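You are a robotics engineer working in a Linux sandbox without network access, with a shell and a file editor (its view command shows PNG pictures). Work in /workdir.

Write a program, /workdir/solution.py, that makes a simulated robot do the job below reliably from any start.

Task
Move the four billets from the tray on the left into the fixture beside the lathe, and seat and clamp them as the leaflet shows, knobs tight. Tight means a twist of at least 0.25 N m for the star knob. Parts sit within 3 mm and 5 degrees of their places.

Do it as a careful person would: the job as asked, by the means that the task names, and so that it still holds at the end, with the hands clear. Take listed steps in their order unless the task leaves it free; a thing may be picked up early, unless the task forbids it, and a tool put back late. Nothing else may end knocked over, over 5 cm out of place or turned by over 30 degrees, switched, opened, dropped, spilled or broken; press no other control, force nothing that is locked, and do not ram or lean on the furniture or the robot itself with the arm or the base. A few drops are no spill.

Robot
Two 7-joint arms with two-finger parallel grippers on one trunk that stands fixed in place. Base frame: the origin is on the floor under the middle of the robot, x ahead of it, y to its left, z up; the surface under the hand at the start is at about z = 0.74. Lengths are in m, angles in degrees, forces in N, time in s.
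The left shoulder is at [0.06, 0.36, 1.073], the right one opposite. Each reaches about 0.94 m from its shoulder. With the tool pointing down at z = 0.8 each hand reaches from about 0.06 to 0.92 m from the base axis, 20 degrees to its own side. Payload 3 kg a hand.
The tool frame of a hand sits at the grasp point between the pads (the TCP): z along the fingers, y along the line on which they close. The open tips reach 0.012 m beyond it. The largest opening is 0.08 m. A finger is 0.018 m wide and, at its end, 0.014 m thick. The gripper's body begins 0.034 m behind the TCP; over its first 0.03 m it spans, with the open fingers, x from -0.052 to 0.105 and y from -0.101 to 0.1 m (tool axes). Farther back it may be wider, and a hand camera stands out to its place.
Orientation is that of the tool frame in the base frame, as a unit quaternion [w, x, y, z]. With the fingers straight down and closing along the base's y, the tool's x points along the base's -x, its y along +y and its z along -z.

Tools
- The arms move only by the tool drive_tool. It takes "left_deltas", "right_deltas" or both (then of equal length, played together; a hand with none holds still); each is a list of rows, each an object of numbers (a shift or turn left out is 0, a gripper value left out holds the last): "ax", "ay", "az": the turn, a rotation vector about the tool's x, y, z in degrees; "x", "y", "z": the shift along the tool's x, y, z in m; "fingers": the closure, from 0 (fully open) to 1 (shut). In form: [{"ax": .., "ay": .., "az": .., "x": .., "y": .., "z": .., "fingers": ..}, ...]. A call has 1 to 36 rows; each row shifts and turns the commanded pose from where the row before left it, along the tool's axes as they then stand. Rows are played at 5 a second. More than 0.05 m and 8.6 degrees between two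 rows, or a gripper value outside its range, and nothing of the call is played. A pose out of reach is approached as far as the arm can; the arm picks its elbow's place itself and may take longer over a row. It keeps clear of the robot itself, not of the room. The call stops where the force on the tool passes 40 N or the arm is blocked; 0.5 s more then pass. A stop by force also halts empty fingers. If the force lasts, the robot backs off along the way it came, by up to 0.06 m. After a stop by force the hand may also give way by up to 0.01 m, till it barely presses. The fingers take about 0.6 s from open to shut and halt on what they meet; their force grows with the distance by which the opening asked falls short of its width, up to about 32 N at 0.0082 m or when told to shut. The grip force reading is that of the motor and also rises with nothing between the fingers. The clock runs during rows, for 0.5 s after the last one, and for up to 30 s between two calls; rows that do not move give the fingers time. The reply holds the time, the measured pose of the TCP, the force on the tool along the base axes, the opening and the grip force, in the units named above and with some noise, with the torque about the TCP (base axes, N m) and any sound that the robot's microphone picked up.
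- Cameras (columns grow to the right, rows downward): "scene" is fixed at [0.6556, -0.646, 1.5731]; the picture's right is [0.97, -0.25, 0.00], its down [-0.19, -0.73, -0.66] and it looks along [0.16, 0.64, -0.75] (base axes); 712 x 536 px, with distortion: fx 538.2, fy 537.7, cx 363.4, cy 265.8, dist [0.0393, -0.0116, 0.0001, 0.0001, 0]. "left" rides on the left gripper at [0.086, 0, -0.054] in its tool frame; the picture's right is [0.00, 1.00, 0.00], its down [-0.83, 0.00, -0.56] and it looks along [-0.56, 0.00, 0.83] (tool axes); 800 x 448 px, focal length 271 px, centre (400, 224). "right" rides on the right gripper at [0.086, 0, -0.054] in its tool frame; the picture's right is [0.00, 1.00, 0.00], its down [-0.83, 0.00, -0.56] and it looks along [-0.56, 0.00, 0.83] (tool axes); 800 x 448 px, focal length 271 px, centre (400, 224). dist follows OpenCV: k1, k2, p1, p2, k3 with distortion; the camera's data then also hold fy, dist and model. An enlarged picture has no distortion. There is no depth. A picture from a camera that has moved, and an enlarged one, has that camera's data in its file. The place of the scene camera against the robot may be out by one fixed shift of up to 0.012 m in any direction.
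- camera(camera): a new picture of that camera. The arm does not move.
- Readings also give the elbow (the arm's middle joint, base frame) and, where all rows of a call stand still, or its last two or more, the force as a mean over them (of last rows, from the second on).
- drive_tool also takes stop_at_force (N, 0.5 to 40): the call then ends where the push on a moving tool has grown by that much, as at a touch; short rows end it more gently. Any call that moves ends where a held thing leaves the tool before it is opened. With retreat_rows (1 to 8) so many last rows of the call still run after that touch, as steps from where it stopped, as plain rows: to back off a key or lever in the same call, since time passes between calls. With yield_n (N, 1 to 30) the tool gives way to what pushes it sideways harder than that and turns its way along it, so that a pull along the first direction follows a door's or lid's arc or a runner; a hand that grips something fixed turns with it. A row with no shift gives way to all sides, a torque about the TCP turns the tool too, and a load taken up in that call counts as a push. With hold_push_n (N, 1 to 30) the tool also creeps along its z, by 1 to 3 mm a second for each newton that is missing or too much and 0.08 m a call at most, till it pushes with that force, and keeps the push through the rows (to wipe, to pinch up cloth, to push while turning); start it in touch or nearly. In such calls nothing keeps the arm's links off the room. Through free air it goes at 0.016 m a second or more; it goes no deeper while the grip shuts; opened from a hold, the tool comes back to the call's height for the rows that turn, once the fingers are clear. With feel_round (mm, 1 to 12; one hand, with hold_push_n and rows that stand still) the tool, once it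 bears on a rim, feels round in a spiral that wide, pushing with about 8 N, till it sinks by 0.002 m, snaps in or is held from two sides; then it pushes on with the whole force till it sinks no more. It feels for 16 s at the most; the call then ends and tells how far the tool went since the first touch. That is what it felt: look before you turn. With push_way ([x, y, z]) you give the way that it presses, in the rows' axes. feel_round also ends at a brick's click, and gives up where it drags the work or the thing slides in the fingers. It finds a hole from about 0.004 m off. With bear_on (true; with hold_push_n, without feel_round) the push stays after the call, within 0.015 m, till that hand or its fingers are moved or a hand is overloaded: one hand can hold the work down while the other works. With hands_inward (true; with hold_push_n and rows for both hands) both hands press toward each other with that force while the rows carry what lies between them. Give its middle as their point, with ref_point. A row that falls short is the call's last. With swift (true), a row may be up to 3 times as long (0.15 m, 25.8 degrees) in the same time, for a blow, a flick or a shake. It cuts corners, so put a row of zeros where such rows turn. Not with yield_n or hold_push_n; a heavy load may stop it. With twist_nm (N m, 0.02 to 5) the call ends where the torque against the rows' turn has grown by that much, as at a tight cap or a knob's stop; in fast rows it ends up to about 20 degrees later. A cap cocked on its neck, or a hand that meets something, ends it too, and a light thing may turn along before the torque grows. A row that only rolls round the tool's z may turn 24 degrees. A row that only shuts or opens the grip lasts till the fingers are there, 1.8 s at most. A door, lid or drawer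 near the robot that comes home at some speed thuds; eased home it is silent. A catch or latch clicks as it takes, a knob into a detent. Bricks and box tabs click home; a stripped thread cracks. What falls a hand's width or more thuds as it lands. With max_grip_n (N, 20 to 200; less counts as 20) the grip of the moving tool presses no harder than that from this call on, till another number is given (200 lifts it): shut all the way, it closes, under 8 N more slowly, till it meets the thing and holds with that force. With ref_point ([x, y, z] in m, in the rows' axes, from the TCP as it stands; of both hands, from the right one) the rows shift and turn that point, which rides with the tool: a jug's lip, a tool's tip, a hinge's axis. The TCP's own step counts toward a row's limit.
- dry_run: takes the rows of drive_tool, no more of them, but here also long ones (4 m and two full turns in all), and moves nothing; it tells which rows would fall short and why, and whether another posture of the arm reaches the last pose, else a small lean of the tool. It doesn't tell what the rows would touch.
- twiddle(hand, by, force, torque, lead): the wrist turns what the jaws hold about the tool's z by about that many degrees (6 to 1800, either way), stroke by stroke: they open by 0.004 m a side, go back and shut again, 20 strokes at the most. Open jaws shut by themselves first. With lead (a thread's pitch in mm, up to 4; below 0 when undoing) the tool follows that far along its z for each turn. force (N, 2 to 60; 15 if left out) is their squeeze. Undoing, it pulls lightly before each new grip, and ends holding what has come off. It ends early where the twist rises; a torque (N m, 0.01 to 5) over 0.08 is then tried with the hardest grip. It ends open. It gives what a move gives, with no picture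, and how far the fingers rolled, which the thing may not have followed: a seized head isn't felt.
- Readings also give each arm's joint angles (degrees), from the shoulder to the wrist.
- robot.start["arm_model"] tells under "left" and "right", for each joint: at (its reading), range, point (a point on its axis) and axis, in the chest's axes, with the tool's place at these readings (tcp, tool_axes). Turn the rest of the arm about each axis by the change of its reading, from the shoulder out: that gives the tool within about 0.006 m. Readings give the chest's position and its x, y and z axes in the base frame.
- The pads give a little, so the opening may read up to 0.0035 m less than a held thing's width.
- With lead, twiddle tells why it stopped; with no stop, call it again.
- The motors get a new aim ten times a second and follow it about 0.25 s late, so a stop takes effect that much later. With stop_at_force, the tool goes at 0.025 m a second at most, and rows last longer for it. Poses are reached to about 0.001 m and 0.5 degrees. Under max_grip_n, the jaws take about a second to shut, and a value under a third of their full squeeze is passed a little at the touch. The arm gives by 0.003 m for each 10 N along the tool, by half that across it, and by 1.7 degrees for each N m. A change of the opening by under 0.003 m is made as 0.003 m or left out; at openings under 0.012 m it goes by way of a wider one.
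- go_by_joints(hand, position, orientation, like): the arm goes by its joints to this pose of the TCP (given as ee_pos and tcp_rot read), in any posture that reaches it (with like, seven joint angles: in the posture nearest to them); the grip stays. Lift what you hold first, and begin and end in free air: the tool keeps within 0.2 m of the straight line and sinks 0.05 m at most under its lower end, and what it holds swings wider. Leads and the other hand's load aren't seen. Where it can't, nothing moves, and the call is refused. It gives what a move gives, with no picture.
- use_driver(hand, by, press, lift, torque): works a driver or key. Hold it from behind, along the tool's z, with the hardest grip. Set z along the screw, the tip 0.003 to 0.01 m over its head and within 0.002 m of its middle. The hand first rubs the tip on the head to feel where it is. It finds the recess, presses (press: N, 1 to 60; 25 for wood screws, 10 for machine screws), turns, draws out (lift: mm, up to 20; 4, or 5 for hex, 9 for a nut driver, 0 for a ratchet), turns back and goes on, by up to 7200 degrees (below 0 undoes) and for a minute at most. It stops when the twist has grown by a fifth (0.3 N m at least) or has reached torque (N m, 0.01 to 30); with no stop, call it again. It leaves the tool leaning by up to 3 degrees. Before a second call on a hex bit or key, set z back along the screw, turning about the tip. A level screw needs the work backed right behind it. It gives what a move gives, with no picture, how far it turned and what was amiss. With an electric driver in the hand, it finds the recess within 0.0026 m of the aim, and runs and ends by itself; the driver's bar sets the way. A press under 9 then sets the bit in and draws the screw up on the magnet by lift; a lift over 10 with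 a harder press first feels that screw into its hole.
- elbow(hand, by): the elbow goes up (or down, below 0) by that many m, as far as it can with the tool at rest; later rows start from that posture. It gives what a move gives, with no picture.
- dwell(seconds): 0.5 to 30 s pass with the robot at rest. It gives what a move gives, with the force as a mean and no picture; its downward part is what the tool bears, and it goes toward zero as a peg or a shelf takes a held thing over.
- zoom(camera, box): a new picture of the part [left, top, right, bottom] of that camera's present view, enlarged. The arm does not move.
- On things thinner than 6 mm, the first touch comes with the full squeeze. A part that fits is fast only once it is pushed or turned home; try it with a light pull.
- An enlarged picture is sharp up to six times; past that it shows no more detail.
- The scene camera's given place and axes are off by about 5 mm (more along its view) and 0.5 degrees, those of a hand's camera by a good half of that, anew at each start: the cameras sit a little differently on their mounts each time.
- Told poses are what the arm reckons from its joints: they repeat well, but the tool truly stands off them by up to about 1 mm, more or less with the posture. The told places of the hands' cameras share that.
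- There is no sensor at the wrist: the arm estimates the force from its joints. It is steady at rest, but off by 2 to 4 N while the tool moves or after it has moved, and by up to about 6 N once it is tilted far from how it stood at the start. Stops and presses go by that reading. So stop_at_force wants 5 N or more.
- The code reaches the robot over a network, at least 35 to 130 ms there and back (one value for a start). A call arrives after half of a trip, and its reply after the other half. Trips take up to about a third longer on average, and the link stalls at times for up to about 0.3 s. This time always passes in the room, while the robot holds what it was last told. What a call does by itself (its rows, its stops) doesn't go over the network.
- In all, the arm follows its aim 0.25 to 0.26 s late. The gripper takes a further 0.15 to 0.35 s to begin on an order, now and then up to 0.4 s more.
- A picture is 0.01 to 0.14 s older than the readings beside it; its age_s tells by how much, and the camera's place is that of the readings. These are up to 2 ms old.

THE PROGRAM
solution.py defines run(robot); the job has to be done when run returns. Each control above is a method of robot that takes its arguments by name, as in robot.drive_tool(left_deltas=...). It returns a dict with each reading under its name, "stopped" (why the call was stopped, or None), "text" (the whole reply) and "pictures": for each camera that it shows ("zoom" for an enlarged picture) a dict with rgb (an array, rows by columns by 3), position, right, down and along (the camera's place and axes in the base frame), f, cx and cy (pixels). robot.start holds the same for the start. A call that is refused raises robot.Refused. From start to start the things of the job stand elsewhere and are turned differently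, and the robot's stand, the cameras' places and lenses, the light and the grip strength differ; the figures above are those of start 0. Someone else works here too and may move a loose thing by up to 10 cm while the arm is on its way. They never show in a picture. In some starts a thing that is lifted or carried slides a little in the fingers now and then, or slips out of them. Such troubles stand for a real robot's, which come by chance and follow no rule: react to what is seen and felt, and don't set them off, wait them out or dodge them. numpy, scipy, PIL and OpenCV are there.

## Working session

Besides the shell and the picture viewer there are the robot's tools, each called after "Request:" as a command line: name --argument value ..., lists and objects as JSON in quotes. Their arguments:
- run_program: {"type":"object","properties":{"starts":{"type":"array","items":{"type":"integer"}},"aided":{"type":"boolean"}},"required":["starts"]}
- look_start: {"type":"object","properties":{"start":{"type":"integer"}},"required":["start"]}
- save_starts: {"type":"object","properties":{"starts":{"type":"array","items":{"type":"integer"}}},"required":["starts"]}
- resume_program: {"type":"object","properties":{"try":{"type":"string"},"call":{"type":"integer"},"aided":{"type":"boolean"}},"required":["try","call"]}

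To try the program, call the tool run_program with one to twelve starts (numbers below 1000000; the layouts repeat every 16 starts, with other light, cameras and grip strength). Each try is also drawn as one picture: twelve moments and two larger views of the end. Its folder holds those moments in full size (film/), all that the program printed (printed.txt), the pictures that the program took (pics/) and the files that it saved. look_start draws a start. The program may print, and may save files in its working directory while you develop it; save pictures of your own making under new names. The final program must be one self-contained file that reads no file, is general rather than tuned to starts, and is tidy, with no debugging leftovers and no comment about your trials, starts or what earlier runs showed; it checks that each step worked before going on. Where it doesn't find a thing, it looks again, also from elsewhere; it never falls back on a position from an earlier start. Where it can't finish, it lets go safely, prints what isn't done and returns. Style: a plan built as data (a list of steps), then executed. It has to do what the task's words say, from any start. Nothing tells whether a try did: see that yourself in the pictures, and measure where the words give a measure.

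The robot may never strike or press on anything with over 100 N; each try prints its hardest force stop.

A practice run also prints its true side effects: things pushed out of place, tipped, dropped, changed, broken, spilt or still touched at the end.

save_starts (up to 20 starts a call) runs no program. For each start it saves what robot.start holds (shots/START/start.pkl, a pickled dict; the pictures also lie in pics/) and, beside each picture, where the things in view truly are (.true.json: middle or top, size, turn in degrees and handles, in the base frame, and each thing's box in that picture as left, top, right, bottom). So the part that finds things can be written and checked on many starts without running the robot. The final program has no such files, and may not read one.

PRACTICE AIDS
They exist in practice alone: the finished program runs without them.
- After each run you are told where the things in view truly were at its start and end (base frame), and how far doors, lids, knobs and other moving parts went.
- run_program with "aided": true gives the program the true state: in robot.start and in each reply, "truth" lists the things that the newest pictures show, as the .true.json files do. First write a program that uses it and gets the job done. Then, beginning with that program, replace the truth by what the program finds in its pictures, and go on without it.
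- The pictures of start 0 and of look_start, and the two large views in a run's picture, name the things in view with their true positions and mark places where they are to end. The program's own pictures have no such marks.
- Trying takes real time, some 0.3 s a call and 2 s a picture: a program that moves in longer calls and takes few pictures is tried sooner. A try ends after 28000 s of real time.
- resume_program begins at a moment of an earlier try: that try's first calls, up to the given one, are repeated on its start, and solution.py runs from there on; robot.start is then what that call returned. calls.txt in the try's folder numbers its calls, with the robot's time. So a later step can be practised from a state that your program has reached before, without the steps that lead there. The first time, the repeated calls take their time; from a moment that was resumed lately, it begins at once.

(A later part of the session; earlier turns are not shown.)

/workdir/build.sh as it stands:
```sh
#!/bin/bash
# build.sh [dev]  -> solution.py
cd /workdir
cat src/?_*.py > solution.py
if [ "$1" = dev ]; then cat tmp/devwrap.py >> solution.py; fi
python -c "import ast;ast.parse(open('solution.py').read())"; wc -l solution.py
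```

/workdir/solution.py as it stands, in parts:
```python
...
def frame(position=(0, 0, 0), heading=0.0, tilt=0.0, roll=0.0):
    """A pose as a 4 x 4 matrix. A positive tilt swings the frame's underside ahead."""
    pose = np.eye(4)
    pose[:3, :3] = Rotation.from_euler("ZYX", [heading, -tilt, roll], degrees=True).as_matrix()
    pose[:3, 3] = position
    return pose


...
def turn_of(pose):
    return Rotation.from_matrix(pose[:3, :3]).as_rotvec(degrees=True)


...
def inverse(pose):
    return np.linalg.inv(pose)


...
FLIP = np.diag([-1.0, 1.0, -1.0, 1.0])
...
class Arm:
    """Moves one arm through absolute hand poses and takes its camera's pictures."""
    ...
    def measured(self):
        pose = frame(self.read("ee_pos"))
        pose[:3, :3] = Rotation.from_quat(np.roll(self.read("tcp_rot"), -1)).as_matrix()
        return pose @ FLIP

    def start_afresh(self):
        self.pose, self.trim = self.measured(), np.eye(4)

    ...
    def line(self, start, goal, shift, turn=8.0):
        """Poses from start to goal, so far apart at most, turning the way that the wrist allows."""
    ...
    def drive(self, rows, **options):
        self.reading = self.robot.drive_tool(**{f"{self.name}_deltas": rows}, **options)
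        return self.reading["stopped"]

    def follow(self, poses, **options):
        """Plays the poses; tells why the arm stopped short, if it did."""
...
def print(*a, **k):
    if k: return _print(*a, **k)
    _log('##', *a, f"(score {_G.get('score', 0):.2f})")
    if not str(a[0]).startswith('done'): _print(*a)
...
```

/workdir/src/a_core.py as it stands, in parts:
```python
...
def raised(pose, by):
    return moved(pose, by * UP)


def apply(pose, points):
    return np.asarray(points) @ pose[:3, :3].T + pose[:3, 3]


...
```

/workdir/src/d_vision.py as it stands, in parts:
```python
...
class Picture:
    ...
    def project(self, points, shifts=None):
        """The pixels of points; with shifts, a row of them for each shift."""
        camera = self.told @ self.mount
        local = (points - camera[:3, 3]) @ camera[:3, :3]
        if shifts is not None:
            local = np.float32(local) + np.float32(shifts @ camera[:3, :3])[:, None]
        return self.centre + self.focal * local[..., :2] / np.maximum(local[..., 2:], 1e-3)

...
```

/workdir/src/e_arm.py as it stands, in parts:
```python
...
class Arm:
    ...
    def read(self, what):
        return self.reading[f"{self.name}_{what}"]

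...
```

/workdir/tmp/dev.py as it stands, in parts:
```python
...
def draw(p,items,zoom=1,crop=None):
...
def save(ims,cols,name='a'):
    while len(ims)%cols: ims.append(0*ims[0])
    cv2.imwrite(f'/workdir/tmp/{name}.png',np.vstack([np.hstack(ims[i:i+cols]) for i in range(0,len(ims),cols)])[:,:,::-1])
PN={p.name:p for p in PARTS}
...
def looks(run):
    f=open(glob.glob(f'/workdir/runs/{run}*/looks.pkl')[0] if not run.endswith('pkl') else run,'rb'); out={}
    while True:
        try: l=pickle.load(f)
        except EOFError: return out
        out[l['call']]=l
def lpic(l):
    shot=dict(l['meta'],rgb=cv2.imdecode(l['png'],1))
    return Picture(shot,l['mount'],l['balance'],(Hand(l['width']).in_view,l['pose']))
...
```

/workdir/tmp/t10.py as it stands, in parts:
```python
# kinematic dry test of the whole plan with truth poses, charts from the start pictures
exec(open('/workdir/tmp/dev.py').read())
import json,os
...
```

Request:
run_program --starts '[66,69,70,72,74,77,78,79]' --aided true

```text
start 66: the program ran to its end; ended at 1308 s after 783 calls; force stops 3, the hardest at 40 N; side effects: none; picture: runs/027_start66/film.png
truly, at the start (base frame, m): black seat bush middle [0.631, 0.185, 0.754], turned -88.0 degrees; long aluminium billet middle [0.709, 0.417, 0.781], turned -122.0 degrees; black seat bush middle [0.827, 0.157, 0.754], turned -82.0 degrees; long aluminium billet middle [0.737, 0.299, 0.781], turned -122.0 degrees; strap clamp middle [0.788, -0.27, 0.759], turned -100.0 degrees; bronze seat bush middle [0.709, 0.181, 0.754], turned -102.0 degrees; short brass billet middle [0.663, 0.344, 0.775], turned -122.0 degrees; bronze seat bush middle [0.918, 0.181, 0.754], turned -109.0 degrees; short brass billet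 middle [0.782, 0.372, 0.775], turned -122.0 degrees; strap clamp middle [0.777, -0.339, 0.759], turned -100.0 degrees; star knob middle [0.666, -0.263, 0.753], turned -81.0 degrees; star knob middle [0.619, -0.363, 0.753], turned -76.0 degrees; blue billet tray middle [0.723, 0.358, 0.75], turned -122.0 degrees
truly, at the end (base frame, m): black seat bush middle [0.828, 0.0, 0.766], turned -82.0 degrees; long aluminium billet middle [0.829, 0.0, 0.789], turned -122.0 degrees; black seat bush middle [0.732, 0.0, 0.766], turned 113.0 degrees; long aluminium billet middle [0.732, -0.001, 0.789], turned -92.0 degrees; strap clamp middle [0.78, -0.1, 0.817], turned -90.0 degrees; bronze seat bush middle [0.828, -0.1, 0.766], turned -132.0 degrees; short brass billet middle [0.828, -0.1, 0.782], turned 178.0 degrees; bronze seat bush middle [0.733, -0.101, 0.766], turned -124.0 degrees; short brass billet middle [0.733, -0.101, 0.782], turned -166.0 degrees; strap clamp middle [0.781, 0.0, 0.83], turned -90.0 degrees; star knob middle [0.78, 0.0, 0.854], turned -114.0 degrees; star knob middle [0.78, -0.1, 0.841], turned -108.0 degrees; blue billet tray middle [0.723, 0.358, 0.75], turned -122.0 degrees; strap rest middle [0.783, -0.304, 0.748], turned -100.0 degrees
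seat the far left black seat bush: the black seat bush does not go in
calls 783 pics 65 sim 1308s real 1387s cpu 50s mem 272

start 69: the program ran to its end; ended at 1139 s after 637 calls; force stops 1, the hardest at 40 N; side effects: none; picture: runs/027_start69/film.png
truly, at the start (base frame, m): black seat bush middle [0.596, 0.122, 0.754], turned -85.0 degrees; long aluminium billet middle [0.737, 0.374, 0.781], turned -114.0 degrees; black seat bush middle [0.804, 0.144, 0.754], turned -83.0 degrees; long aluminium billet middle [0.781, 0.26, 0.781], turned -114.0 degrees; strap clamp middle [0.804, -0.24, 0.759], turned -63.0 degrees; bronze seat bush middle [0.709, 0.123, 0.754], turned -108.0 degrees; short brass billet middle [0.702, 0.295, 0.775], turned -114.0 degrees; bronze seat bush middle [0.896, 0.148, 0.754], turned -96.0 degrees; short brass billet middle [0.816, 0.339, 0.775], turned -114.0 degrees; strap clamp middle [0.835, -0.302, 0.759], turned -63.0 degrees; star knob middle [0.648, -0.223, 0.753], turned -112.0 degrees; star knob middle [0.787, -0.412, 0.753], turned -117.0 degrees; blue billet tray middle [0.759, 0.317, 0.75], turned -114.0 degrees; strap rest middle [0.819, -0.271, 0.748], turned -63.0 degrees
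truly, at the end (base frame, m): black seat bush middle [0.828, 0.0, 0.766], turned -116.0 degrees; long aluminium billet middle [0.828, 0.0, 0.789], turned -114.0 degrees; black seat bush middle [0.732, 0.0, 0.766], turned -113.0 degrees; long aluminium billet middle [0.732, 0.0, 0.789], turned -83.0 degrees; strap clamp middle [0.779, -0.1, 0.817], turned -90.0 degrees; bronze seat bush middle [0.828, -0.1, 0.766], turned -154.0 degrees; short brass billet middle [0.828, -0.1, 0.782], turned -174.0 degrees; bronze seat bush middle [0.732, -0.101, 0.766], turned -81.0 degrees; short brass billet middle [0.732, -0.101, 0.782], turned -159.0 degrees; strap clamp middle [0.78, 0.0, 0.83], turned -90.0 degrees; star knob middle [0.78, -0.1, 0.841], turned -172.0 degrees; star knob middle [0.78, 0.0, 0.854], turned -110.0 degrees; blue billet tray middle [0.759, 0.317, 0.75], turned -114.0 degrees
calls 637 pics 55 sim 1139s real 1236s cpu 41s mem 272

start 70: the program ran to its end; ended at 1111 s after 610 calls; force stops 0; side effects: none; picture: runs/027_start70/film.png
truly, at the start (base frame, m): black seat bush middle [0.607, 0.145, 0.754], turned -111.0 degrees; long aluminium billet middle [0.691, 0.364, 0.781], turned -77.0 degrees; black seat bush middle [0.814, 0.154, 0.754], turned -82.0 degrees; long aluminium billet middle [0.794, 0.299, 0.781], turned -77.0 degrees; strap clamp middle [0.848, -0.247, 0.759], turned -82.0 degrees; bronze seat bush middle [0.731, 0.117, 0.754], turned -102.0 degrees; short brass billet middle [0.71, 0.28, 0.775], turned -77.0 degrees; bronze seat bush middle [0.899, 0.169, 0.754], turned -68.0 degrees; short brass billet middle [0.775, 0.383, 0.775], turned -77.0 degrees; strap clamp middle [0.857, -0.317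, 0.759], turned -82.0 degrees; star knob middle [0.719, -0.253, 0.753], turned -72.0 degrees; star knob middle [0.634, -0.247, 0.753], turned -115.0 degrees; blue billet tray middle [0.742, 0.332, 0.75], turned -77.0 degrees; strap rest middle [0.853, -0.282, 0.748], turned -82.0 degrees
truly, at the end (base frame, m): black seat bush middle [0.828, 0.0, 0.766], turned -51.0 degrees; long aluminium billet middle [0.829, 0.0, 0.789], turned -77.0 degrees; black seat bush middle [0.732, 0.0, 0.766], turned -112.0 degrees; long aluminium billet middle [0.733, -0.001, 0.789], turned -47.0 degrees; strap clamp middle [0.78, -0.1, 0.817], turned -90.0 degrees; bronze seat bush middle [0.828, -0.101, 0.766], turned -146.0 degrees; short brass billet middle [0.829, -0.101, 0.782], turned -138.0 degrees; bronze seat bush middle [0.732, -0.1, 0.766], turned -54.0 degrees; short brass billet middle [0.732, -0.099, 0.782], turned -121.0 degrees; strap clamp middle [0.78, -0.001, 0.83], turned -90.0 degrees; star knob middle [0.78, 0.0, 0.854], turned -116.0 degrees; star knob middle [0.78, -0.1, 0.841], turned -168.0 degrees; blue billet tray middle [0.742, 0.332, 0.75], turned -77.0 degrees
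calls 610 pics 55 sim 1111s real 1274s cpu 48s mem 273

start 72: the program ran to its end; ended at 1097 s after 618 calls; force stops 0; side effects: none; picture: runs/027_start72/film.png
truly, at the start (base frame, m): black seat bush middle [0.713, 0.168, 0.754], turned -92.0 degrees; long aluminium billet middle [0.649, 0.388, 0.781], turned -66.0 degrees; black seat bush middle [0.789, 0.125, 0.754], turned -101.0 degrees; long aluminium billet middle [0.762, 0.343, 0.781], turned -66.0 degrees; strap clamp middle [0.873, -0.259, 0.759], turned -119.0 degrees; bronze seat bush middle [0.629, 0.067, 0.754], turned -113.0 degrees; short brass billet middle [0.683, 0.309, 0.775], turned -66.0 degrees; bronze seat bush middle [0.892, 0.195, 0.754], turned -55.0 degrees; short brass billet middle [0.727, 0.422, 0.775], turned -66.0 degrees; strap clamp middle [0.84, -0.32, 0.759], turned -119.0 degrees; star knob middle [0.62, -0.179, 0.753], turned -64.0 degrees; star knob middle [0.68, -0.375, 0.753], turned -113.0 degrees; blue billet tray middle [0.705, 0.365, 0.75], turned -66.0 degrees; strap rest middle [0.856, -0.289, 0.748], turned -119.0 degrees
truly, at the end (base frame, m): black seat bush middle [0.732, 0.0, 0.766], turned -61.0 degrees; long aluminium billet middle [0.828, 0.0, 0.789], turned -67.0 degrees; black seat bush middle [0.828, 0.0, 0.766], turned -41.0 degrees; long aluminium billet middle [0.733, 0.0, 0.789], turned -37.0 degrees; strap clamp middle [0.78, -0.1, 0.817], turned -90.0 degrees; bronze seat bush middle [0.828, -0.1, 0.766], turned 142.0 degrees; short brass billet middle [0.732, -0.1, 0.782], turned -51.0 degrees; bronze seat bush middle [0.732, -0.1, 0.766], turned -38.0 degrees; short brass billet middle [0.828, -0.1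, 0.782], turned 173.0 degrees; strap clamp middle [0.78, 0.0, 0.83], turned -90.0 degrees; star knob middle [0.78, 0.0, 0.854], turned -138.0 degrees; star knob middle [0.78, -0.1, 0.841], turned -108.0 degrees; blue billet tray middle [0.705, 0.365, 0.75], turned -66.0 degrees
calls 618 pics 55 sim 1097s real 1259s cpu 41s mem 273

start 74: the program ran to its end; ended at 1317 s after 710 calls; force stops 0; side effects: none; picture: runs/027_start74/film.png
truly, at the start (base frame, m): black seat bush middle [0.606, 0.14, 0.754], turned -87.0 degrees; long aluminium billet middle [0.719, 0.41, 0.781], turned -94.0 degrees; black seat bush middle [0.768, 0.126, 0.754], turned -87.0 degrees; long aluminium billet middle [0.798, 0.318, 0.781], turned -94.0 degrees; strap clamp middle [0.851, -0.252, 0.759], turned -124.0 degrees; bronze seat bush middle [0.596, 0.015, 0.754], turned -91.0 degrees; short brass billet middle [0.712, 0.325, 0.775], turned -94.0 degrees; bronze seat bush middle [0.891, 0.116, 0.754], turned -71.0 degrees; short brass billet middle [0.805, 0.404, 0.775], turned -94.0 degrees; strap clamp middle [0.812, -0.31, 0.759], turned -124.0 degrees; star knob middle [0.684, -0.277, 0.753], turned -57.0 degrees; star knob middle [0.697, -0.398, 0.753], turned -102.0 degrees; strap rest middle [0.832, -0.281, 0.748], turned -124.0 degrees; blue billet tray middle [0.759, 0.364, 0.75], turned -94.0 degrees
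truly, at the end (base frame, m): black seat bush middle [0.828, 0.0, 0.766], turned -173.0 degrees; long aluminium billet middle [0.828, 0.0, 0.789], turned -94.0 degrees; black seat bush middle [0.732, -0.001, 0.766], turned -54.0 degrees; long aluminium billet middle [0.732, -0.001, 0.789], turned -65.0 degrees; strap clamp middle [0.78, -0.101, 0.817], turned -90.0 degrees; bronze seat bush middle [0.828, -0.1, 0.766], turned -135.0 degrees; short brass billet middle [0.828, -0.1, 0.782], turned -153.0 degrees; bronze seat bush middle [0.732, -0.1, 0.766], turned -168.0 degrees; short brass billet middle [0.732, -0.1, 0.782], turned -139.0 degrees; strap clamp middle [0.78, -0.001, 0.83], turned -90.0 degrees; star knob middle [0.78, 0.0, 0.854], turned -112.0 degrees; star knob middle [0.78, -0.1, 0.841], turned -113.0 degrees; blue billet tray middle [0.759, 0.364, 0.75], turned -94.0 degrees
seat the near right bronze seat bush: the bronze seat bush is not where it should be
seat the near right bronze seat bush: the left arm stopped in row 23 (left hand): the held thing left the tool; the commanded pose is now the measured one
seat the near right bronze seat bush: the bronze seat bush is not where it should be
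seat the near right bronze seat bush: the bronze seat bush is not where it should be
seat the near right bronze seat bush: the bronze seat bush does not sit in the jaws as it should
calls 710 pics 74 sim 1317s real 1446s cpu 63s mem 272

start 77: the program ran to its end; ended at 373 s after 165 calls; force stops 0; side effects: none; picture: runs/027_start77/film.png
truly, at the start (base frame, m): black seat bush middle [0.629, 0.168, 0.754], turned -119.0 degrees; long aluminium billet middle [0.671, 0.366, 0.781], turned -77.0 degrees; black seat bush middle [0.803, 0.166, 0.754], turned -103.0 degrees; long aluminium billet middle [0.775, 0.301, 0.781], turned -77.0 degrees; strap clamp middle [0.894, -0.295, 0.759], turned -122.0 degrees; bronze seat bush middle [0.716, 0.135, 0.754], turned -70.0 degrees; short brass billet middle [0.691, 0.282, 0.775], turned -77.0 degrees; bronze seat bush middle [0.912, 0.181, 0.754], turned -115.0 degrees; short brass billet middle [0.755, 0.385, 0.775], turned -77.0 degrees; strap clamp middle [0.857, -0.354, 0.759], turned -122.0 degrees; star knob middle [0.599, -0.216, 0.753], turned -66.0 degrees; star knob middle [0.715, -0.411, 0.753], turned -52.0 degrees; strap rest middle [0.876, -0.324, 0.748], turned -122.0 degrees; blue billet tray middle [0.723, 0.334, 0.75], turned -77.0 degrees
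truly, at the end (base frame, m): black seat bush middle [0.828, 0.0, 0.766], turned -44.0 degrees; long aluminium billet middle [0.671, 0.366, 0.781], turned -77.0 degrees; black seat bush middle [0.732, 0.0, 0.766], turned -73.0 degrees; long aluminium billet middle [0.775, 0.301, 0.781], turned -77.0 degrees; strap clamp middle [0.894, -0.295, 0.759], turned -122.0 degrees; bronze seat bush middle [0.828, -0.1, 0.766], turned -100.0 degrees; short brass billet middle [0.691, 0.282, 0.775], turned -77.0 degrees; bronze seat bush middle [0.996, 0.206, 0.754], turned -114.0 degrees; short brass billet middle [0.755, 0.385, 0.775], turned -77.0 degrees; strap clamp middle [0.857, -0.354, 0.759], turned -122.0 degrees; star knob middle [0.599, -0.216, 0.753], turned -66.0 degrees; star knob middle [0.715, -0.411, 0.753], turned -52.0 degrees; blue billet tray middle [0.723, 0.334, 0.75], turned -77.0 degrees
seat the near right bronze seat bush: the bronze seat bush is not where it should be
seat the near right bronze seat bush: no hand can bring a bronze seat bush to its place
seat the near right bronze seat bush: no hand can bring a bronze seat bush to its place
seat the near right bronze seat bush: no hand can bring a bronze seat bush to its place
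seat the near right bronze seat bush: no hand can bring a bronze seat bush to its place
seat the near right bronze seat bush: no hand can bring a bronze seat bush to its place
seat the near right bronze seat bush: no hand can bring a bronze seat bush to its place
seat the near right bronze seat bush: no hand can bring a bronze seat bush to its place
seat the near right bronze seat bush: no hand can bring a bronze seat bush to its place
seat the near right bronze seat bush: no hand can bring a bronze seat bush to its place
Stopping: could not seat the near right bronze seat bush
Not done: seat the near right bronze seat bush; seat the far left long aluminium billet; seat the near left long aluminium billet; seat the far right short brass billet; seat the near right short brass billet; seat the left strap clamp; seat the right strap clamp; seat the left star knob; tighten the left star knob; seat the right star knob; tighten the right star knob
calls 165 pics 43 sim 373s real 398s cpu 47s mem 271

start 78: the program ran to its end; ended at 1179 s after 625 calls; force stops 0; side effects: none; picture: runs/027_start78/film.png
truly, at the start (base frame, m): black seat bush middle [0.6, 0.09, 0.754], turned -80.0 degrees; long aluminium billet middle [0.764, 0.367, 0.781], turned -87.0 degrees; black seat bush middle [0.809, 0.116, 0.754], turned -107.0 degrees; long aluminium billet middle [0.854, 0.286, 0.781], turned -87.0 degrees; strap clamp middle [0.843, -0.288, 0.759], turned -127.0 degrees; bronze seat bush middle [0.724, 0.156, 0.754], turned -108.0 degrees; short brass billet middle [0.768, 0.281, 0.775], turned -87.0 degrees; bronze seat bush middle [0.903, 0.153, 0.754], turned -82.0 degrees; short brass billet middle [0.85, 0.372, 0.775], turned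 -87.0 degrees; strap clamp middle [0.801, -0.344, 0.759], turned -127.0 degrees; star knob middle [0.624, -0.212, 0.753], turned -108.0 degrees; star knob middle [0.698, -0.351, 0.753], turned -62.0 degrees
truly, at the end (base frame, m): black seat bush middle [0.828, 0.0, 0.766], turned -5.0 degrees; long aluminium billet middle [0.829, 0.0, 0.789], turned -87.0 degrees; black seat bush middle [0.732, 0.0, 0.766], turned 74.0 degrees; long aluminium billet middle [0.732, 0.001, 0.789], turned -117.0 degrees; strap clamp middle [0.78, -0.1, 0.817], turned -90.0 degrees; bronze seat bush middle [0.828, -0.1, 0.766], turned -139.0 degrees; short brass billet middle [0.733, -0.1, 0.782], turned -72.0 degrees; bronze seat bush middle [0.732, -0.1, 0.766], turned -97.0 degrees; short brass billet middle [0.828, -0.1, 0.782], turned 153.0 degrees; strap clamp middle [0.779, 0.0, 0.83], turned -90.0 degrees; star knob middle [0.78, 0.0, 0.854], turned -114.0 degrees; star knob middle [0.78, -0.1, 0.841], turned -107.0 degrees
calls 625 pics 55 sim 1179s real 1269s cpu 46s mem 272

start 79: the program ran to its end; ended at 1346 s after 819 calls; force stops 0; side effects: none; picture: runs/027_start79/film.png
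truly, at the start (base frame, m): black seat bush middle [0.608, 0.066, 0.754], turned -75.0 degrees; long aluminium billet middle [0.737, 0.361, 0.781], turned -56.0 degrees; black seat bush middle [0.803, 0.14, 0.754], turned -85.0 degrees; long aluminium billet middle [0.856, 0.338, 0.781], turned -56.0 degrees; strap clamp middle [0.778, -0.227, 0.759], turned -92.0 degrees; bronze seat bush middle [0.71, 0.119, 0.754], turned -111.0 degrees; short brass billet middle [0.785, 0.29, 0.775], turned -56.0 degrees; bronze seat bush middle [0.915, 0.166, 0.754], turned -63.0 degrees; short brass billet middle [0.808, 0.409, 0.775], turned -56.0 degrees; strap clamp middle [0.776, -0.297, 0.759], turned -92.0 degrees; star knob middle [0.606, -0.265, 0.753], turned -120.0 degrees; star knob middle [0.716, -0.408, 0.753], turned -61.0 degrees; strap rest middle [0.777, -0.262, 0.748], turned -92.0 degrees; blue billet tray middle [0.797, 0.35, 0.75], turned -56.0 degrees
truly, at the end (base frame, m): black seat bush middle [0.828, 0.0, 0.766], turned -166.0 degrees; long aluminium billet middle [0.829, 0.0, 0.789], turned -56.0 degrees; black seat bush middle [0.732, 0.001, 0.766], turned -55.0 degrees; long aluminium billet middle [0.732, 0.001, 0.789], turned -86.0 degrees; strap clamp middle [0.78, -0.1, 0.817], turned -90.0 degrees; bronze seat bush middle [0.828, -0.1, 0.766], turned -156.0 degrees; short brass billet middle [0.828, -0.1, 0.782], turned -116.0 degrees; bronze seat bush middle [0.732, -0.1, 0.766], turned 6.0 degrees; short brass billet middle [0.732, -0.101, 0.782], turned -101.0 degrees; strap clamp middle [0.78, 0.0, 0.83], turned -90.0 degrees; star knob middle [0.78, 0.0, 0.854], turned -168.0 degrees; star knob middle [0.78, -0.1, 0.841],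 turned -47.0 degrees; blue billet tray middle [0.797, 0.35, 0.75], turned -56.0 degrees
seat the near right bronze seat bush: the bronze seat bush does not go in
calls 819 pics 62 sim 1346s real 1446s cpu 45s mem 273
```

```bash
cd /workdir; F='grep -v "r\]       "'; echo == 66; grep -v "r\]       " runs/027_start66/trace.txt | sed -n 4,34p | cut -c1-200; echo == 79; grep -v "r\]       " runs/027_start79/trace.txt | grep -A26 "done: seat the far right bronze" | cut -c1-200; echo == 69;  grep -B4 -A4 "passed its limit" runs/027_start69/trace.txt | cut -c1-200; grep -h pull_up runs/027*/trace.txt | cut -c1-100
```

```text
== 66
[32 61s 132r] MOVE right black seat bush final 0.08 w52 lean 0>0 pick [630.4 185.5 770. ] [45. 18.  0.] sl 64 put [828.2   0.1 785.1] [15.1 18.   0. ] sl 8
[36 98s 156r]   on 0.72 [630.9 185.9 767.5] [45.  0.  0.] err [-0.1  0.9 -0.5] ttilt 0
[40 104s 160r]   feel 10 left [ 0.  -0.9 -0.8] F [0.7 0.9 0.8]
[41 106s 163r]   took True 0.0515 38.3
[43 112s 173r]   hold 0.71 loc [-0.7 -0.1  1.3] shift [-0.9  1.2  2.8] turn [ 0.5  2.2 -0.2] err [-2.8  0.2  1.7] ttilt 0
[57 124s 187r]    stop drive_tool stopped in row 1 (right hand): the force on the tool passed its limit at 40 N (the readings are from after the stop); the commanded pose is now the me
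[57 124s 187r]    afresh [-1.   0.4 -1.5] [-0.5  1.1 -0.6]
[57 124s 187r]   ease False probes 4 left [-1.9  0.2  1. ] cmd [-1.9  0.2  1. ]
[60 130s 195r]   hold 0.70 loc [-0.5 -0.   1.5] shift [-0.9  0.2  0.4] turn [ 0.1  0.5 -0. ] err [-3.8  0.1  1.3] ttilt 2
[93 155s 225r]   ease False probes 23 left [-2.6  0.4 12. ] cmd [-0.6 -2.3  9.8]
[96 160s 231r]   hold 0.73 loc [-0.7 -0.1  1.3] shift [-0.3 -0.   0.2] turn [-0.3  0.5  0.1] err [-3.5  0.7  0.7] ttilt 2
[128 185s 263r]    stop drive_tool stopped in row 1 (right hand): the force on the tool passed its limit at 40 N (the readings are from after the stop); the commanded pose is now the me
[128 185s 263r]    afresh [-0.6  1.1 -2.7] [-0.5  1.6 -0.8]
[128 185s 263r]   ease False probes 22 left [-3.3 -0.   4.6] cmd [-3.3 -0.   4.6]
[129 186s 265r] ## seat the far left black seat bush: the black seat bush does not go in (score 0.73)
[132 195s 275r]    stop drive_tool stopped in row 5 (right hand): the force on the tool changed by as much as was asked; the commanded pose now lies on the row's line, as far along as t
[132 195s 275r]    afresh [  0.8  -1.6 -14.8] [-0.2  0.   0.1]
[132 195s 275r]   feel 7 left [ 0.8 -1.6  3.2] F [-0.3 -0.7  0.4]
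[140 213s 291r] stock True missing []
[140 213s 296r] MOVE right black seat bush final 0.08 w52 lean 0>0 pick [611.9 -13.6 769.6] [45. 18.  0.] sl 197 put [828.2   0.1 785.1] [15.1 18.   0. ] sl 8
[143 224s 303r]   on 0.76 [614.5 -11.7 768. ] [45.  0.  0.] err [ 0.5  0.3 -0. ] ttilt 0
[147 229s 307r]   feel 10 left [0.5 0.2 0.6] F [0.5 0.6 0.7]
[148 231s 309r]   took True 0.0511 37.7
[150 238s 319r]   hold 0.70 loc [-0.6 -0.   1.1] shift [-1.1  0.8  0.3] turn [ 0.3  0.3 -0.1] err [-0.2 -0.1  0.2] ttilt 0
[160 246s 329r]   ease True probes 0 left [-0.5  0.5 -0.4] cmd [0. 0. 0.]
[163 249s 332r]   on 0.71 [828.2   0.3 779.8] [ 0.1 -0.2 -0.1] err [ 0.1  0.2 -0.2] ttilt 0
[163 249s 332r]   is_at True [-0.   0.2  0.7] [ 0.  -0.2 -0.1]
[163 249s 332r] ## done: seat the far left black seat bush (score 0.71)
[163 249s 333r] MOVE left black seat bush final 0.36 w52 lean 0>0 pick [826.7 157.8 769.7] [-15.   4.   0.] sl 21 put [731.8   0.3 785.6] [-179.9    4.     0. ] sl 28
[167 264s 342r]   on 0.74 [827.2 157.9 767.6] [-15.   0.   0.] err [ 0.2  0.9 -0.4] ttilt 0
[171 270s 346r]   feel 10 left [-0.2 -0.5 -0.5] F [-0.5  0.  -0.1]
== 79
[105 216s 269r] ## done: seat the far right bronze seat bush (score 0.76)
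[105 216s 272r] MOVE left bronze seat bush final 0.06 w52 lean 0>0 pick [915.2 165.9 768.6] [180. -44.   0.] sl 15 put [ 731.2 -100.   785. ] [179.9 -44.    0. ] sl 70
[110 236s 287r]   on 0.82 [913.9 165.2 766.4] [180.   0.   0.] err [-1.1 -0.8 -1.6] ttilt 0
[114 242s 291r]   feel 10 left [-0.1 -0.  -0.1] F [ 0.  -0.1  0.5]
[115 243s 293r]   took True 0.0517 29.1
[117 251s 303r]   hold 0.93 loc [ 0.  -0.4  0.8] shift [-1.8  0.6  1.4] turn [-0.1  6.  -0.1] err [ 0.6 -0.3  0.5] ttilt 0
[184 306s 374r]   ease False probes 57 left [ 5.7 -0.   7.9] cmd [ 3.6 -5.4  4.9]
[187 310s 381r]   hold 0.80 loc [-0.2 -0.3  1.3] shift [ 0.4 -0.1 -3.2] turn [ -0.2 -12.   -0.1] err [ 1.1  0.1 -2.5] ttilt 27
[216 335s 418r]   ease False probes 20 left [1.2 0.  9.3] cmd [ 0.5 -2.3  7.3]
[219 339s 425r]   hold 0.88 loc [-0.4 -0.4  1.2] shift [-1.   0.3  0.6] turn [-0.1 -3.  -0.1] err [ 0.5  0.2 -1.2] ttilt 15
[294 399s 506r]   ease False probes 67 left [ 2.8 -0.2  3.3] cmd [ 3.3 -4.4  0. ]
[295 401s 508r] ## seat the near right bronze seat bush: the bronze seat bush does not go in (score 0.88)
[297 410s 519r]    afresh [ 2.7 -3.9  0.7] [ 0.1 -0.  -0. ]
[299 413s 523r]    stop drive_tool stopped in row 5 (left hand): the force on the tool changed by as much as was asked; the commanded pose now lies on the row's line, as far along as th
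[299 413s 523r]    afresh [ -0.6   0.3 -12.1] [ 0.1 -0.  -0. ]
[299 413s 523r]   feel 7 left [-0.6  0.3  5.9] F [ 0.8 -1.  -2.8]
[307 430s 534r] stock True missing []
[307 430s 535r] MOVE right bronze seat bush final 0.48 w52 lean 0>0 pick [611.3 153.9 769. ] [105.   0.   0.] sl 47 put [731.4 -99.9 784.9] [44.8  0.   0. ] sl 82
[310 444s 542r]    afresh [-4.4  2.8  2.3] [-0.  -0.3  0.2]
[312 445s 544r]   on 0.82 [610.4 153.  767.3] [105.   0.   0.] err [-0.6  0.  -0.7] ttilt 0
[316 451s 546r]   feel 10 left [-0.4 -0.6 -0.6] F [0.3 0.7 2.7]
[317 452s 548r]   took True 0.0517 30.0
[319 459s 554r]   hold 0.64 loc [0.3 0.1 1. ] shift [0.1 0.4 1. ] turn [ 0.1  0.6 -0. ] err [-0.2  0.5 -0.3] ttilt 0
[329 468s 562r]   ease True probes 0 left [0.1 0.  0.4] cmd [0. 0. 0.]
[332 471s 565r]   on 0.73 [731.9 -99.7 779.4] [-0.2 -0.3  0.1] err [-0.2  0.3 -0.6] ttilt 0
[332 471s 565r]   is_at True [0.5 0.2 0.6] [ 0.  -0.3  0.1]
[332 471s 565r] ## done: seat the near right bronze seat bush (score 0.73)
== 69
[341 550s 647r]   on 0.88 [779.2  -0.4 874.8] [29.4  0.  -0.1] err [-0.8 -0.4  0.3] ttilt 0
[341 550s 647r]   is_at True [-0.5  0.2  1. ] [29.6  0.  -0.1]
[341 550s 647r] ## done: seat the left star knob (score 0.88)
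[347 560s 653r]   feel 10 left [0.  0.5 0.1] F [ 1.5  1.  -0.4]
[375 621s 709r]    stop drive_tool stopped in row 15 (right hand): the force on the tool passed its limit at 40 N (the readings are from after the stop); the commanded pose is now the m
[375 621s 709r]    afresh [-0.4  0.8 -0.3] [ -24.5    0.9 -117.5]
[396 643s 733r]   pull_up 0.18 idle -0.02 left 0 F [ 3.2  2.4 -1.4] 33.3
[473 822s 906r]    stop drive_tool stopped in row 12 (right hand): the torque grew by the amount asked; the commanded pose is now the measured one
[473 822s 906r]    afresh [-0.4  0.9 -0.3] [-18.2  -0.1 -85.2]
[593 944s 1040r]   pull_up 0.11 idle 0.04 left 0 F [ 4.5 -2.8  0.9] 37.9
[628 1004s 1110r]   pull_up 0.73 idle 0.03 left 27 F [1.7 0.7 1.5] 38.6
[778 1297s 1381r]   pull_up 0.71 idle -0.01 left 24 F [-2.9  3.2  1. ] 37.8
[396 643s 733r]   pull_up 0.18 idle -0.02 left 0 F [ 3.2  2.4 -1.4] 33.3
[482 833s 920r]   pull_up 0.76 idle -0.05 left 36 F [-2.1 -0.3 -0.1] 33.7
[631 1127s 1226r]   pull_up 0.63 idle -0.06 left 20 F [-0.5 -5.   1.4] 34.3
[468 816s 967r]   pull_up 0.81 idle -0.21 left 9 F [-8.7 -2.   3.8] 39.9
[605 1101s 1265r]   pull_up 0.73 idle -0.29 left 24 F [-8.8 -2.4  3.7] 40.0
[462 789s 939r]   pull_up 0.71 idle 0.13 left 18 F [-2.9  0.   0.3] 31.1
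[612 1086s 1252r]   pull_up 0.66 idle 0.11 left 24 F [-4.1 -1.7  0.9] 31.3
[540 1001s 1134r]   pull_up 0.61 idle -0.21 left 12 F [-0.2 -0.3  2.9] 27.3
[657 1218s 1339r]   pull_up 0.17 idle -0.22 left 0 F [-0.3  0.7  1.7] 29.8
[704 1306s 1438r]   pull_up 0.71 idle -0.23 left 18 F [-1.3 -3.7  1.2] 26.3
[470 855s 959r]   pull_up 0.8 idle 0.0 left 34 F [-3.4  2.   5.4] 40.0
[619 1166s 1258r]   pull_up 0.63 idle -0.17 left 42 F [ 0.   0.5 -0.7] 42.0
[664 1033s 1155r]   pull_up 0.74 idle -0.03 left 42 F [-1.9 -1.3  1.9] 29.8
[813 1335s 1439r]   pull_up 0.8 idle -0.06 left 23 F [1.9 0.5 1.4] 27.2
```

```bash
cd /workdir; grep -v "r\]       [sl]" runs/027_start74/trace.txt | grep -A44 "done: seat the far right bronze" | cut -c1-200; cat > tmp/v5.py <<'EOF'
# zoomed hold pictures: v5.py RUN:call ...
exec(open('/workdir/tmp/dev.py').read())
ims=[]
for a in sys.argv[1:]:
    run,c=a.split(':'); l=looks(run)[int(c)]; p=lpic(l)
    part=PN[l['load'][0]]; pose=l['pose']@l['load'][1]
    for items in ([],[(part.shape,pose,[])]):
        im=draw(p,[(part.shape,raised(pose,5),[])]*0+items,zoom=3)
        c0=(p.project(apply(pose,[0,0,-.012]))*3)
        im=cv2.getRectSubPix(im,(620,480),(float(c0[0]),float(c0[1]))); cv2.putText(im,a,(5,20),0,.6,(255,255,0),2); ims.append(im)
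save(ims,2)
EOF
python tmp/v5.py 027_start66:43 027_start79:117
```

```text
[102 205s 288r] ## done: seat the far right bronze seat bush (score 0.78)
[102 205s 291r] MOVE left bronze seat bush final 0.07 w52 lean 0>0 pick [891.  116.6 769.6] [-15.  28.   0.] sl 10 put [731.8 -99.4 785.7] [ 0.1 28.   0. ] sl 52
[106 222s 303r] ## seat the near right bronze seat bush: the bronze seat bush is not where it should be (score 0.19)
[112 236s 313r] stock True missing []
[112 236s 313r]       bronze seat bush [862.3 175.4 768.1] [0. 0. 0.]
[112 236s 314r] MOVE left bronze seat bush final 0.2 w52 lean 0>0 pick [862.3 175.4 770.1] [-15.  16.   0.] sl 26 put [731.8 -99.4 785.7] [-59.9  16.    0. ] sl 33
[115 244s 319r]   on 0.78 [862.3 175.1 768.1] [-15.   0.   0.] err [-0.7  1.1  0.1] ttilt 0
[119 249s 323r]   feel 10 left [ 0.  -0.2 -0.4] F [-1.2 -1.4  1.7]
[120 251s 326r]   took True 0.0509 29.8
[121 256s 333r]    stop drive_tool stopped in row 23 (left hand): the held thing left the tool; the commanded pose is now the measured one
[121 256s 333r]    afresh [-175.3 -209.2   97.9] [-10.5  -0.1 -38.6]
[121 256s 333r] ## seat the near right bronze seat bush: the left arm stopped in row 23 (left hand): the held thing left the tool; the commanded pose is now the measured one (score 0.78)
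[128 273s 347r] stock True missing []
[128 273s 347r]       bronze seat bush [706.   26.4 795.5] [0. 0. 0.]
[128 273s 348r] MOVE right bronze seat bush final 0.44 w52 lean 0>0 pick [706.   26.4 797.5] [45.  0.  0.] sl 51 put [732.2 -99.6 785.3] [45.1  0.   0. ] sl 81
[131 278s 354r]   on 0.54 [706.   31.5 795.3] [45.  0.  0.] err [-0.   8.5 -8.7] ttilt 19
[131 278s 354r]   took False 0.0657 0.1
[131 278s 354r] MOVE right bronze seat bush final 0.42 w52 lean 0>0 pick [706.   31.5 797.3] [105.   0.   0.] sl 49 put [732.2 -99.6 785.3] [45.1  0.   0. ] sl 81
[134 283s 358r] ## seat the near right bronze seat bush: the bronze seat bush is not where it should be (score 0.49)
[140 302s 372r] stock True missing []
[140 302s 372r]       bronze seat bush [704.5  25.2 801.7] [0. 0. 0.]
[140 302s 373r] MOVE right bronze seat bush final 0.44 w52 lean 0>0 pick [704.5  25.2 803.7] [105.   0.   0.] sl 54 put [732.2 -99.6 785.3] [45.1  0.   0. ] sl 81
[144 314s 382r] ## seat the near right bronze seat bush: the bronze seat bush is not where it should be (score 0.48)
[150 331s 406r] stock True missing []
[150 331s 406r]       bronze seat bush [706.2  27.9 794. ] [0. 0. 0.]
[150 331s 406r] MOVE right bronze seat bush final 0.42 w52 lean 0>0 pick [706.2  27.9 796. ] [120.   0.   0.] sl 50 put [732.2 -99.6 785.3] [45.1  0.   0. ] sl 81
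[154 355s 424r]   on 0.51 [702.7  26.4 798. ] [120.   0.   0.] err [-3.3  3.4 -6. ] ttilt 19
[154 355s 424r]   took False 0.0657 0.0
[154 355s 424r] MOVE right bronze seat bush final 0.44 w52 lean 0>0 pick [702.7  26.4 800. ] [105.   0.   0.] sl 54 put [732.2 -99.6 785.3] [45.1  0.   0. ] sl 81
[157 359s 427r]   on 0.52 [704.2  25.6 798.8] [105.   0.   0.] err [-1.8  2.6 -5.2] ttilt 19
[161 364s 431r]   feel 10 left [0.1 0.2 0.2] F [-0.9  0.6  1.6]
[162 366s 434r]   took True 0.0515 30.3
[164 373s 444r] ## seat the near right bronze seat bush: the bronze seat bush does not sit in the jaws as it should (score 0.33)
[167 382s 456r]    stop drive_tool stopped in row 5 (right hand): the force on the tool changed by as much as was asked; the commanded pose now lies on the row's line, as far along as t
[167 382s 456r]    afresh [ -0.2   0.6 -15.8] [ 0.2  0.2 -0.3]
[167 382s 456r]   feel 7 left [-0.2  0.6  2.2] F [ 0.4 -0.5 -1.4]
[175 402s 472r] stock True missing []
[175 402s 472r]       bronze seat bush [611.7 154.7 767.7] [0. 0. 0.]
[175 402s 473r] MOVE right bronze seat bush final 0.44 w52 lean 0>0 pick [611.7 154.7 769.7] [105.   0.   0.] sl 46 put [732.2 -99.6 785.3] [45.1  0.   0. ] sl 81
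[179 416s 485r]   on 0.83 [613.4 148.4 768. ] [105.   0.   0.] err [0.4 0.4 0. ] ttilt 0
[179 416s 485r]   took False 0.0653 0.1
[179 416s 485r] MOVE right bronze seat bush final 0.45 w52 lean 0>0 pick [613.4 148.4 770. ] [90.  0.  0.] sl 49 put [732.2 -99.6 785.3] [45.1  0.   0. ] sl 81
[182 420s 488r]   on 0.85 [613.2 148.6 767.6] [90.  0.  0.] err [ 0.2  0.6 -0.4] ttilt 0
[185 424s 491r]   feel 10 left [ 0.5  0.2 -0.5] F [1.2 0.7 2.9]
[186 426s 493r]   took True 0.0509 30.2
```

View /workdir/tmp/a.png

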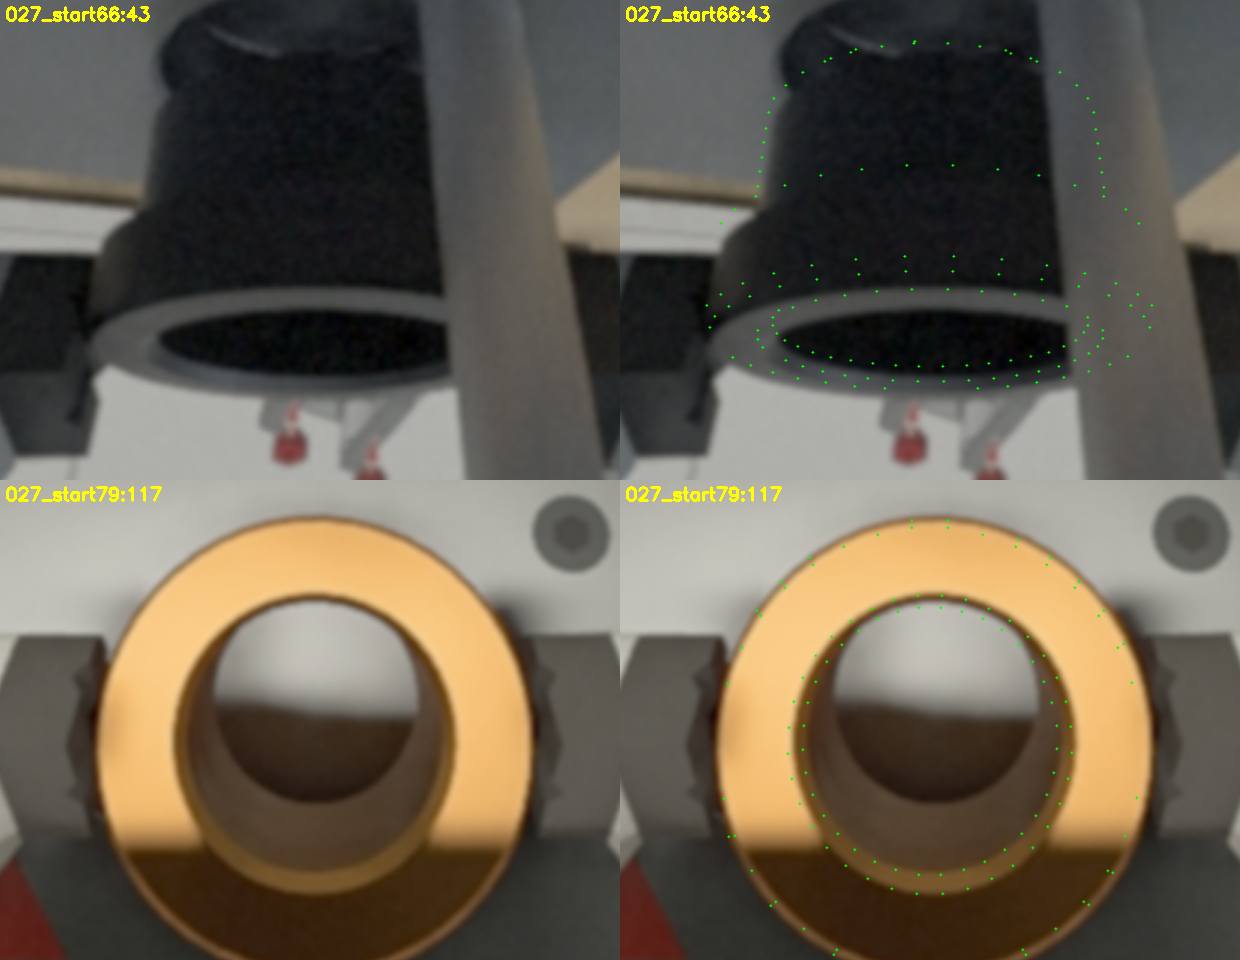

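```bash
cd /workdir; cat src/?_*.py > solution.py; cat >> solution.py <<'EOF'
def run(robot):
    np.set_printoptions(suppress=True, precision=2)
    R=Arm(robot,'right')
    def test(tag,row,n=3):
        a=R.measured()
        for k in range(n): R.drive([row]*36)
        d=inverse(a@FLIP)@R.measured()@FLIP
        print(tag,'shift',d[:3,3]*1000,'turn',turn_of(d),'asked',{k:round(v*36*n*(1000 if len(k)==1 else 1),2) for k,v in row.items()})
    test('a',dict(x=0.00004))
    test('b',dict(x=-0.00014))
    test('c',dict(az=0.04))
    test('d',dict(az=-0.144))
    test('e',dict(y=0.001044,ax=0.104),1)
    R.start_afresh(); home=R.pose
    far=frame((.75,-.05,.86),80,25)
    for k in range(4):
        R.follow(R.line(R.pose,far,.04)+[far]); print('far',(R.measured()-far)[:3,3]*1000,turn_of(inverse(far)@R.measured()))
        R.follow(R.line(R.pose,raised(home,0),.013)+[home]); print('home',(R.measured()-home)[:3,3]*1000,turn_of(inverse(home)@R.measured()))
EOF
```

```text
(no output)
```

Request:
run_program --starts '[16]' --aided true

```text
start 16: the program ran to its end; ended at 132 s after 21 calls; force stops 0; side effects: none; picture: runs/028_start16/film.png
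truly, at the start (base frame, m): black seat bush middle [0.667, 0.09, 0.754], turned -76.0 degrees; long aluminium billet middle [0.754, 0.39, 0.781], turned -77.0 degrees; black seat bush middle [0.815, 0.157, 0.754], turned -118.0 degrees; long aluminium billet middle [0.858, 0.326, 0.781], turned -77.0 degrees; strap clamp middle [0.82, -0.298, 0.759], turned -77.0 degrees; bronze seat bush middle [0.721, 0.197, 0.754], turned -86.0 degrees; short brass billet middle [0.774, 0.306, 0.775], turned -77.0 degrees; bronze seat bush middle [0.917, 0.168, 0.754], turned -96.0 degrees; short brass billet middle [0.838, 0.41, 0.775], turned -77.0 degrees; strap clamp middle [0.836, -0.367, 0.759], turned -77.0 degrees; star knob middle [0.63, -0.232, 0.753], turned -57.0 degrees; star knob middle [0.765, -0.219, 0.753], turned -89.0 degrees; blue billet tray middle [0.806, 0.358, 0.75], turned -77.0 degrees; strap rest middle [0.828, -0.333, 0.748], turned -77.0 degrees
truly, at the end (base frame, m): black seat bush middle [0.667, 0.09, 0.754], turned -76.0 degrees; long aluminium billet middle [0.754, 0.39, 0.781], turned -77.0 degrees; black seat bush middle [0.815, 0.157, 0.754], turned -118.0 degrees; long aluminium billet middle [0.858, 0.326, 0.781], turned -77.0 degrees; strap clamp middle [0.82, -0.298, 0.759], turned -77.0 degrees; bronze seat bush middle [0.721, 0.197, 0.754], turned -86.0 degrees; short brass billet middle [0.774, 0.306, 0.775], turned -77.0 degrees; bronze seat bush middle [0.917, 0.168, 0.754], turned -96.0 degrees; short brass billet middle [0.838, 0.41, 0.775], turned -77.0 degrees; strap clamp middle [0.836, -0.367, 0.759], turned -77.0 degrees; star knob middle [0.63, -0.232, 0.753], turned -57.0 degrees; star knob middle [0.765, -0.219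, 0.753], turned -89.0 degrees; blue billet tray middle [0.806, 0.358, 0.75], turned -77.0 degrees; strap rest middle [0.828, -0.333, 0.748], turned -77.0 degrees
a shift [-0.1  0.1  0. ] turn [0. 0. 0.] asked {'x': 4.32}
b shift [-10.8  -0.3   0.1] turn [0. 0. 0.] asked {'x': -15.12}
c shift [ 0.   0.  -0.1] turn [0.   0.   4.01] asked {'az': 4.32}
d shift [ 0.17 -0.41  0.1 ] turn [ -0.    -0.11 -14.45] asked {'az': -15.55}
e shift [-0.22 37.07  1.09] turn [ 3.32  0.19 -0.36] asked {'y': 37.58, 'ax': 3.74}
far [ 0.4 -1.5 -0.5] [ 0.03 -0.02  0.27]
home [-0.4  0.1  0.1] [-0.38 -0.43  0.22]
far [ 0.2 -1.8 -0.6] [-0.09  0.56  0.31]
home [ 0.2 -0.4  0.6] [-0.01 -0.11 -0.  ]
far [ 0.  -1.3 -0.2] [0.32 0.18 0.13]
home [ 0.2 -0.4  0.8] [-0.32  0.26 -0.11]
far [-0.3 -1.7 -0.2] [0.06 0.4  0.18]
home [-0.3  0.3  0.6] [-0.46  0.04  0.  ]
```

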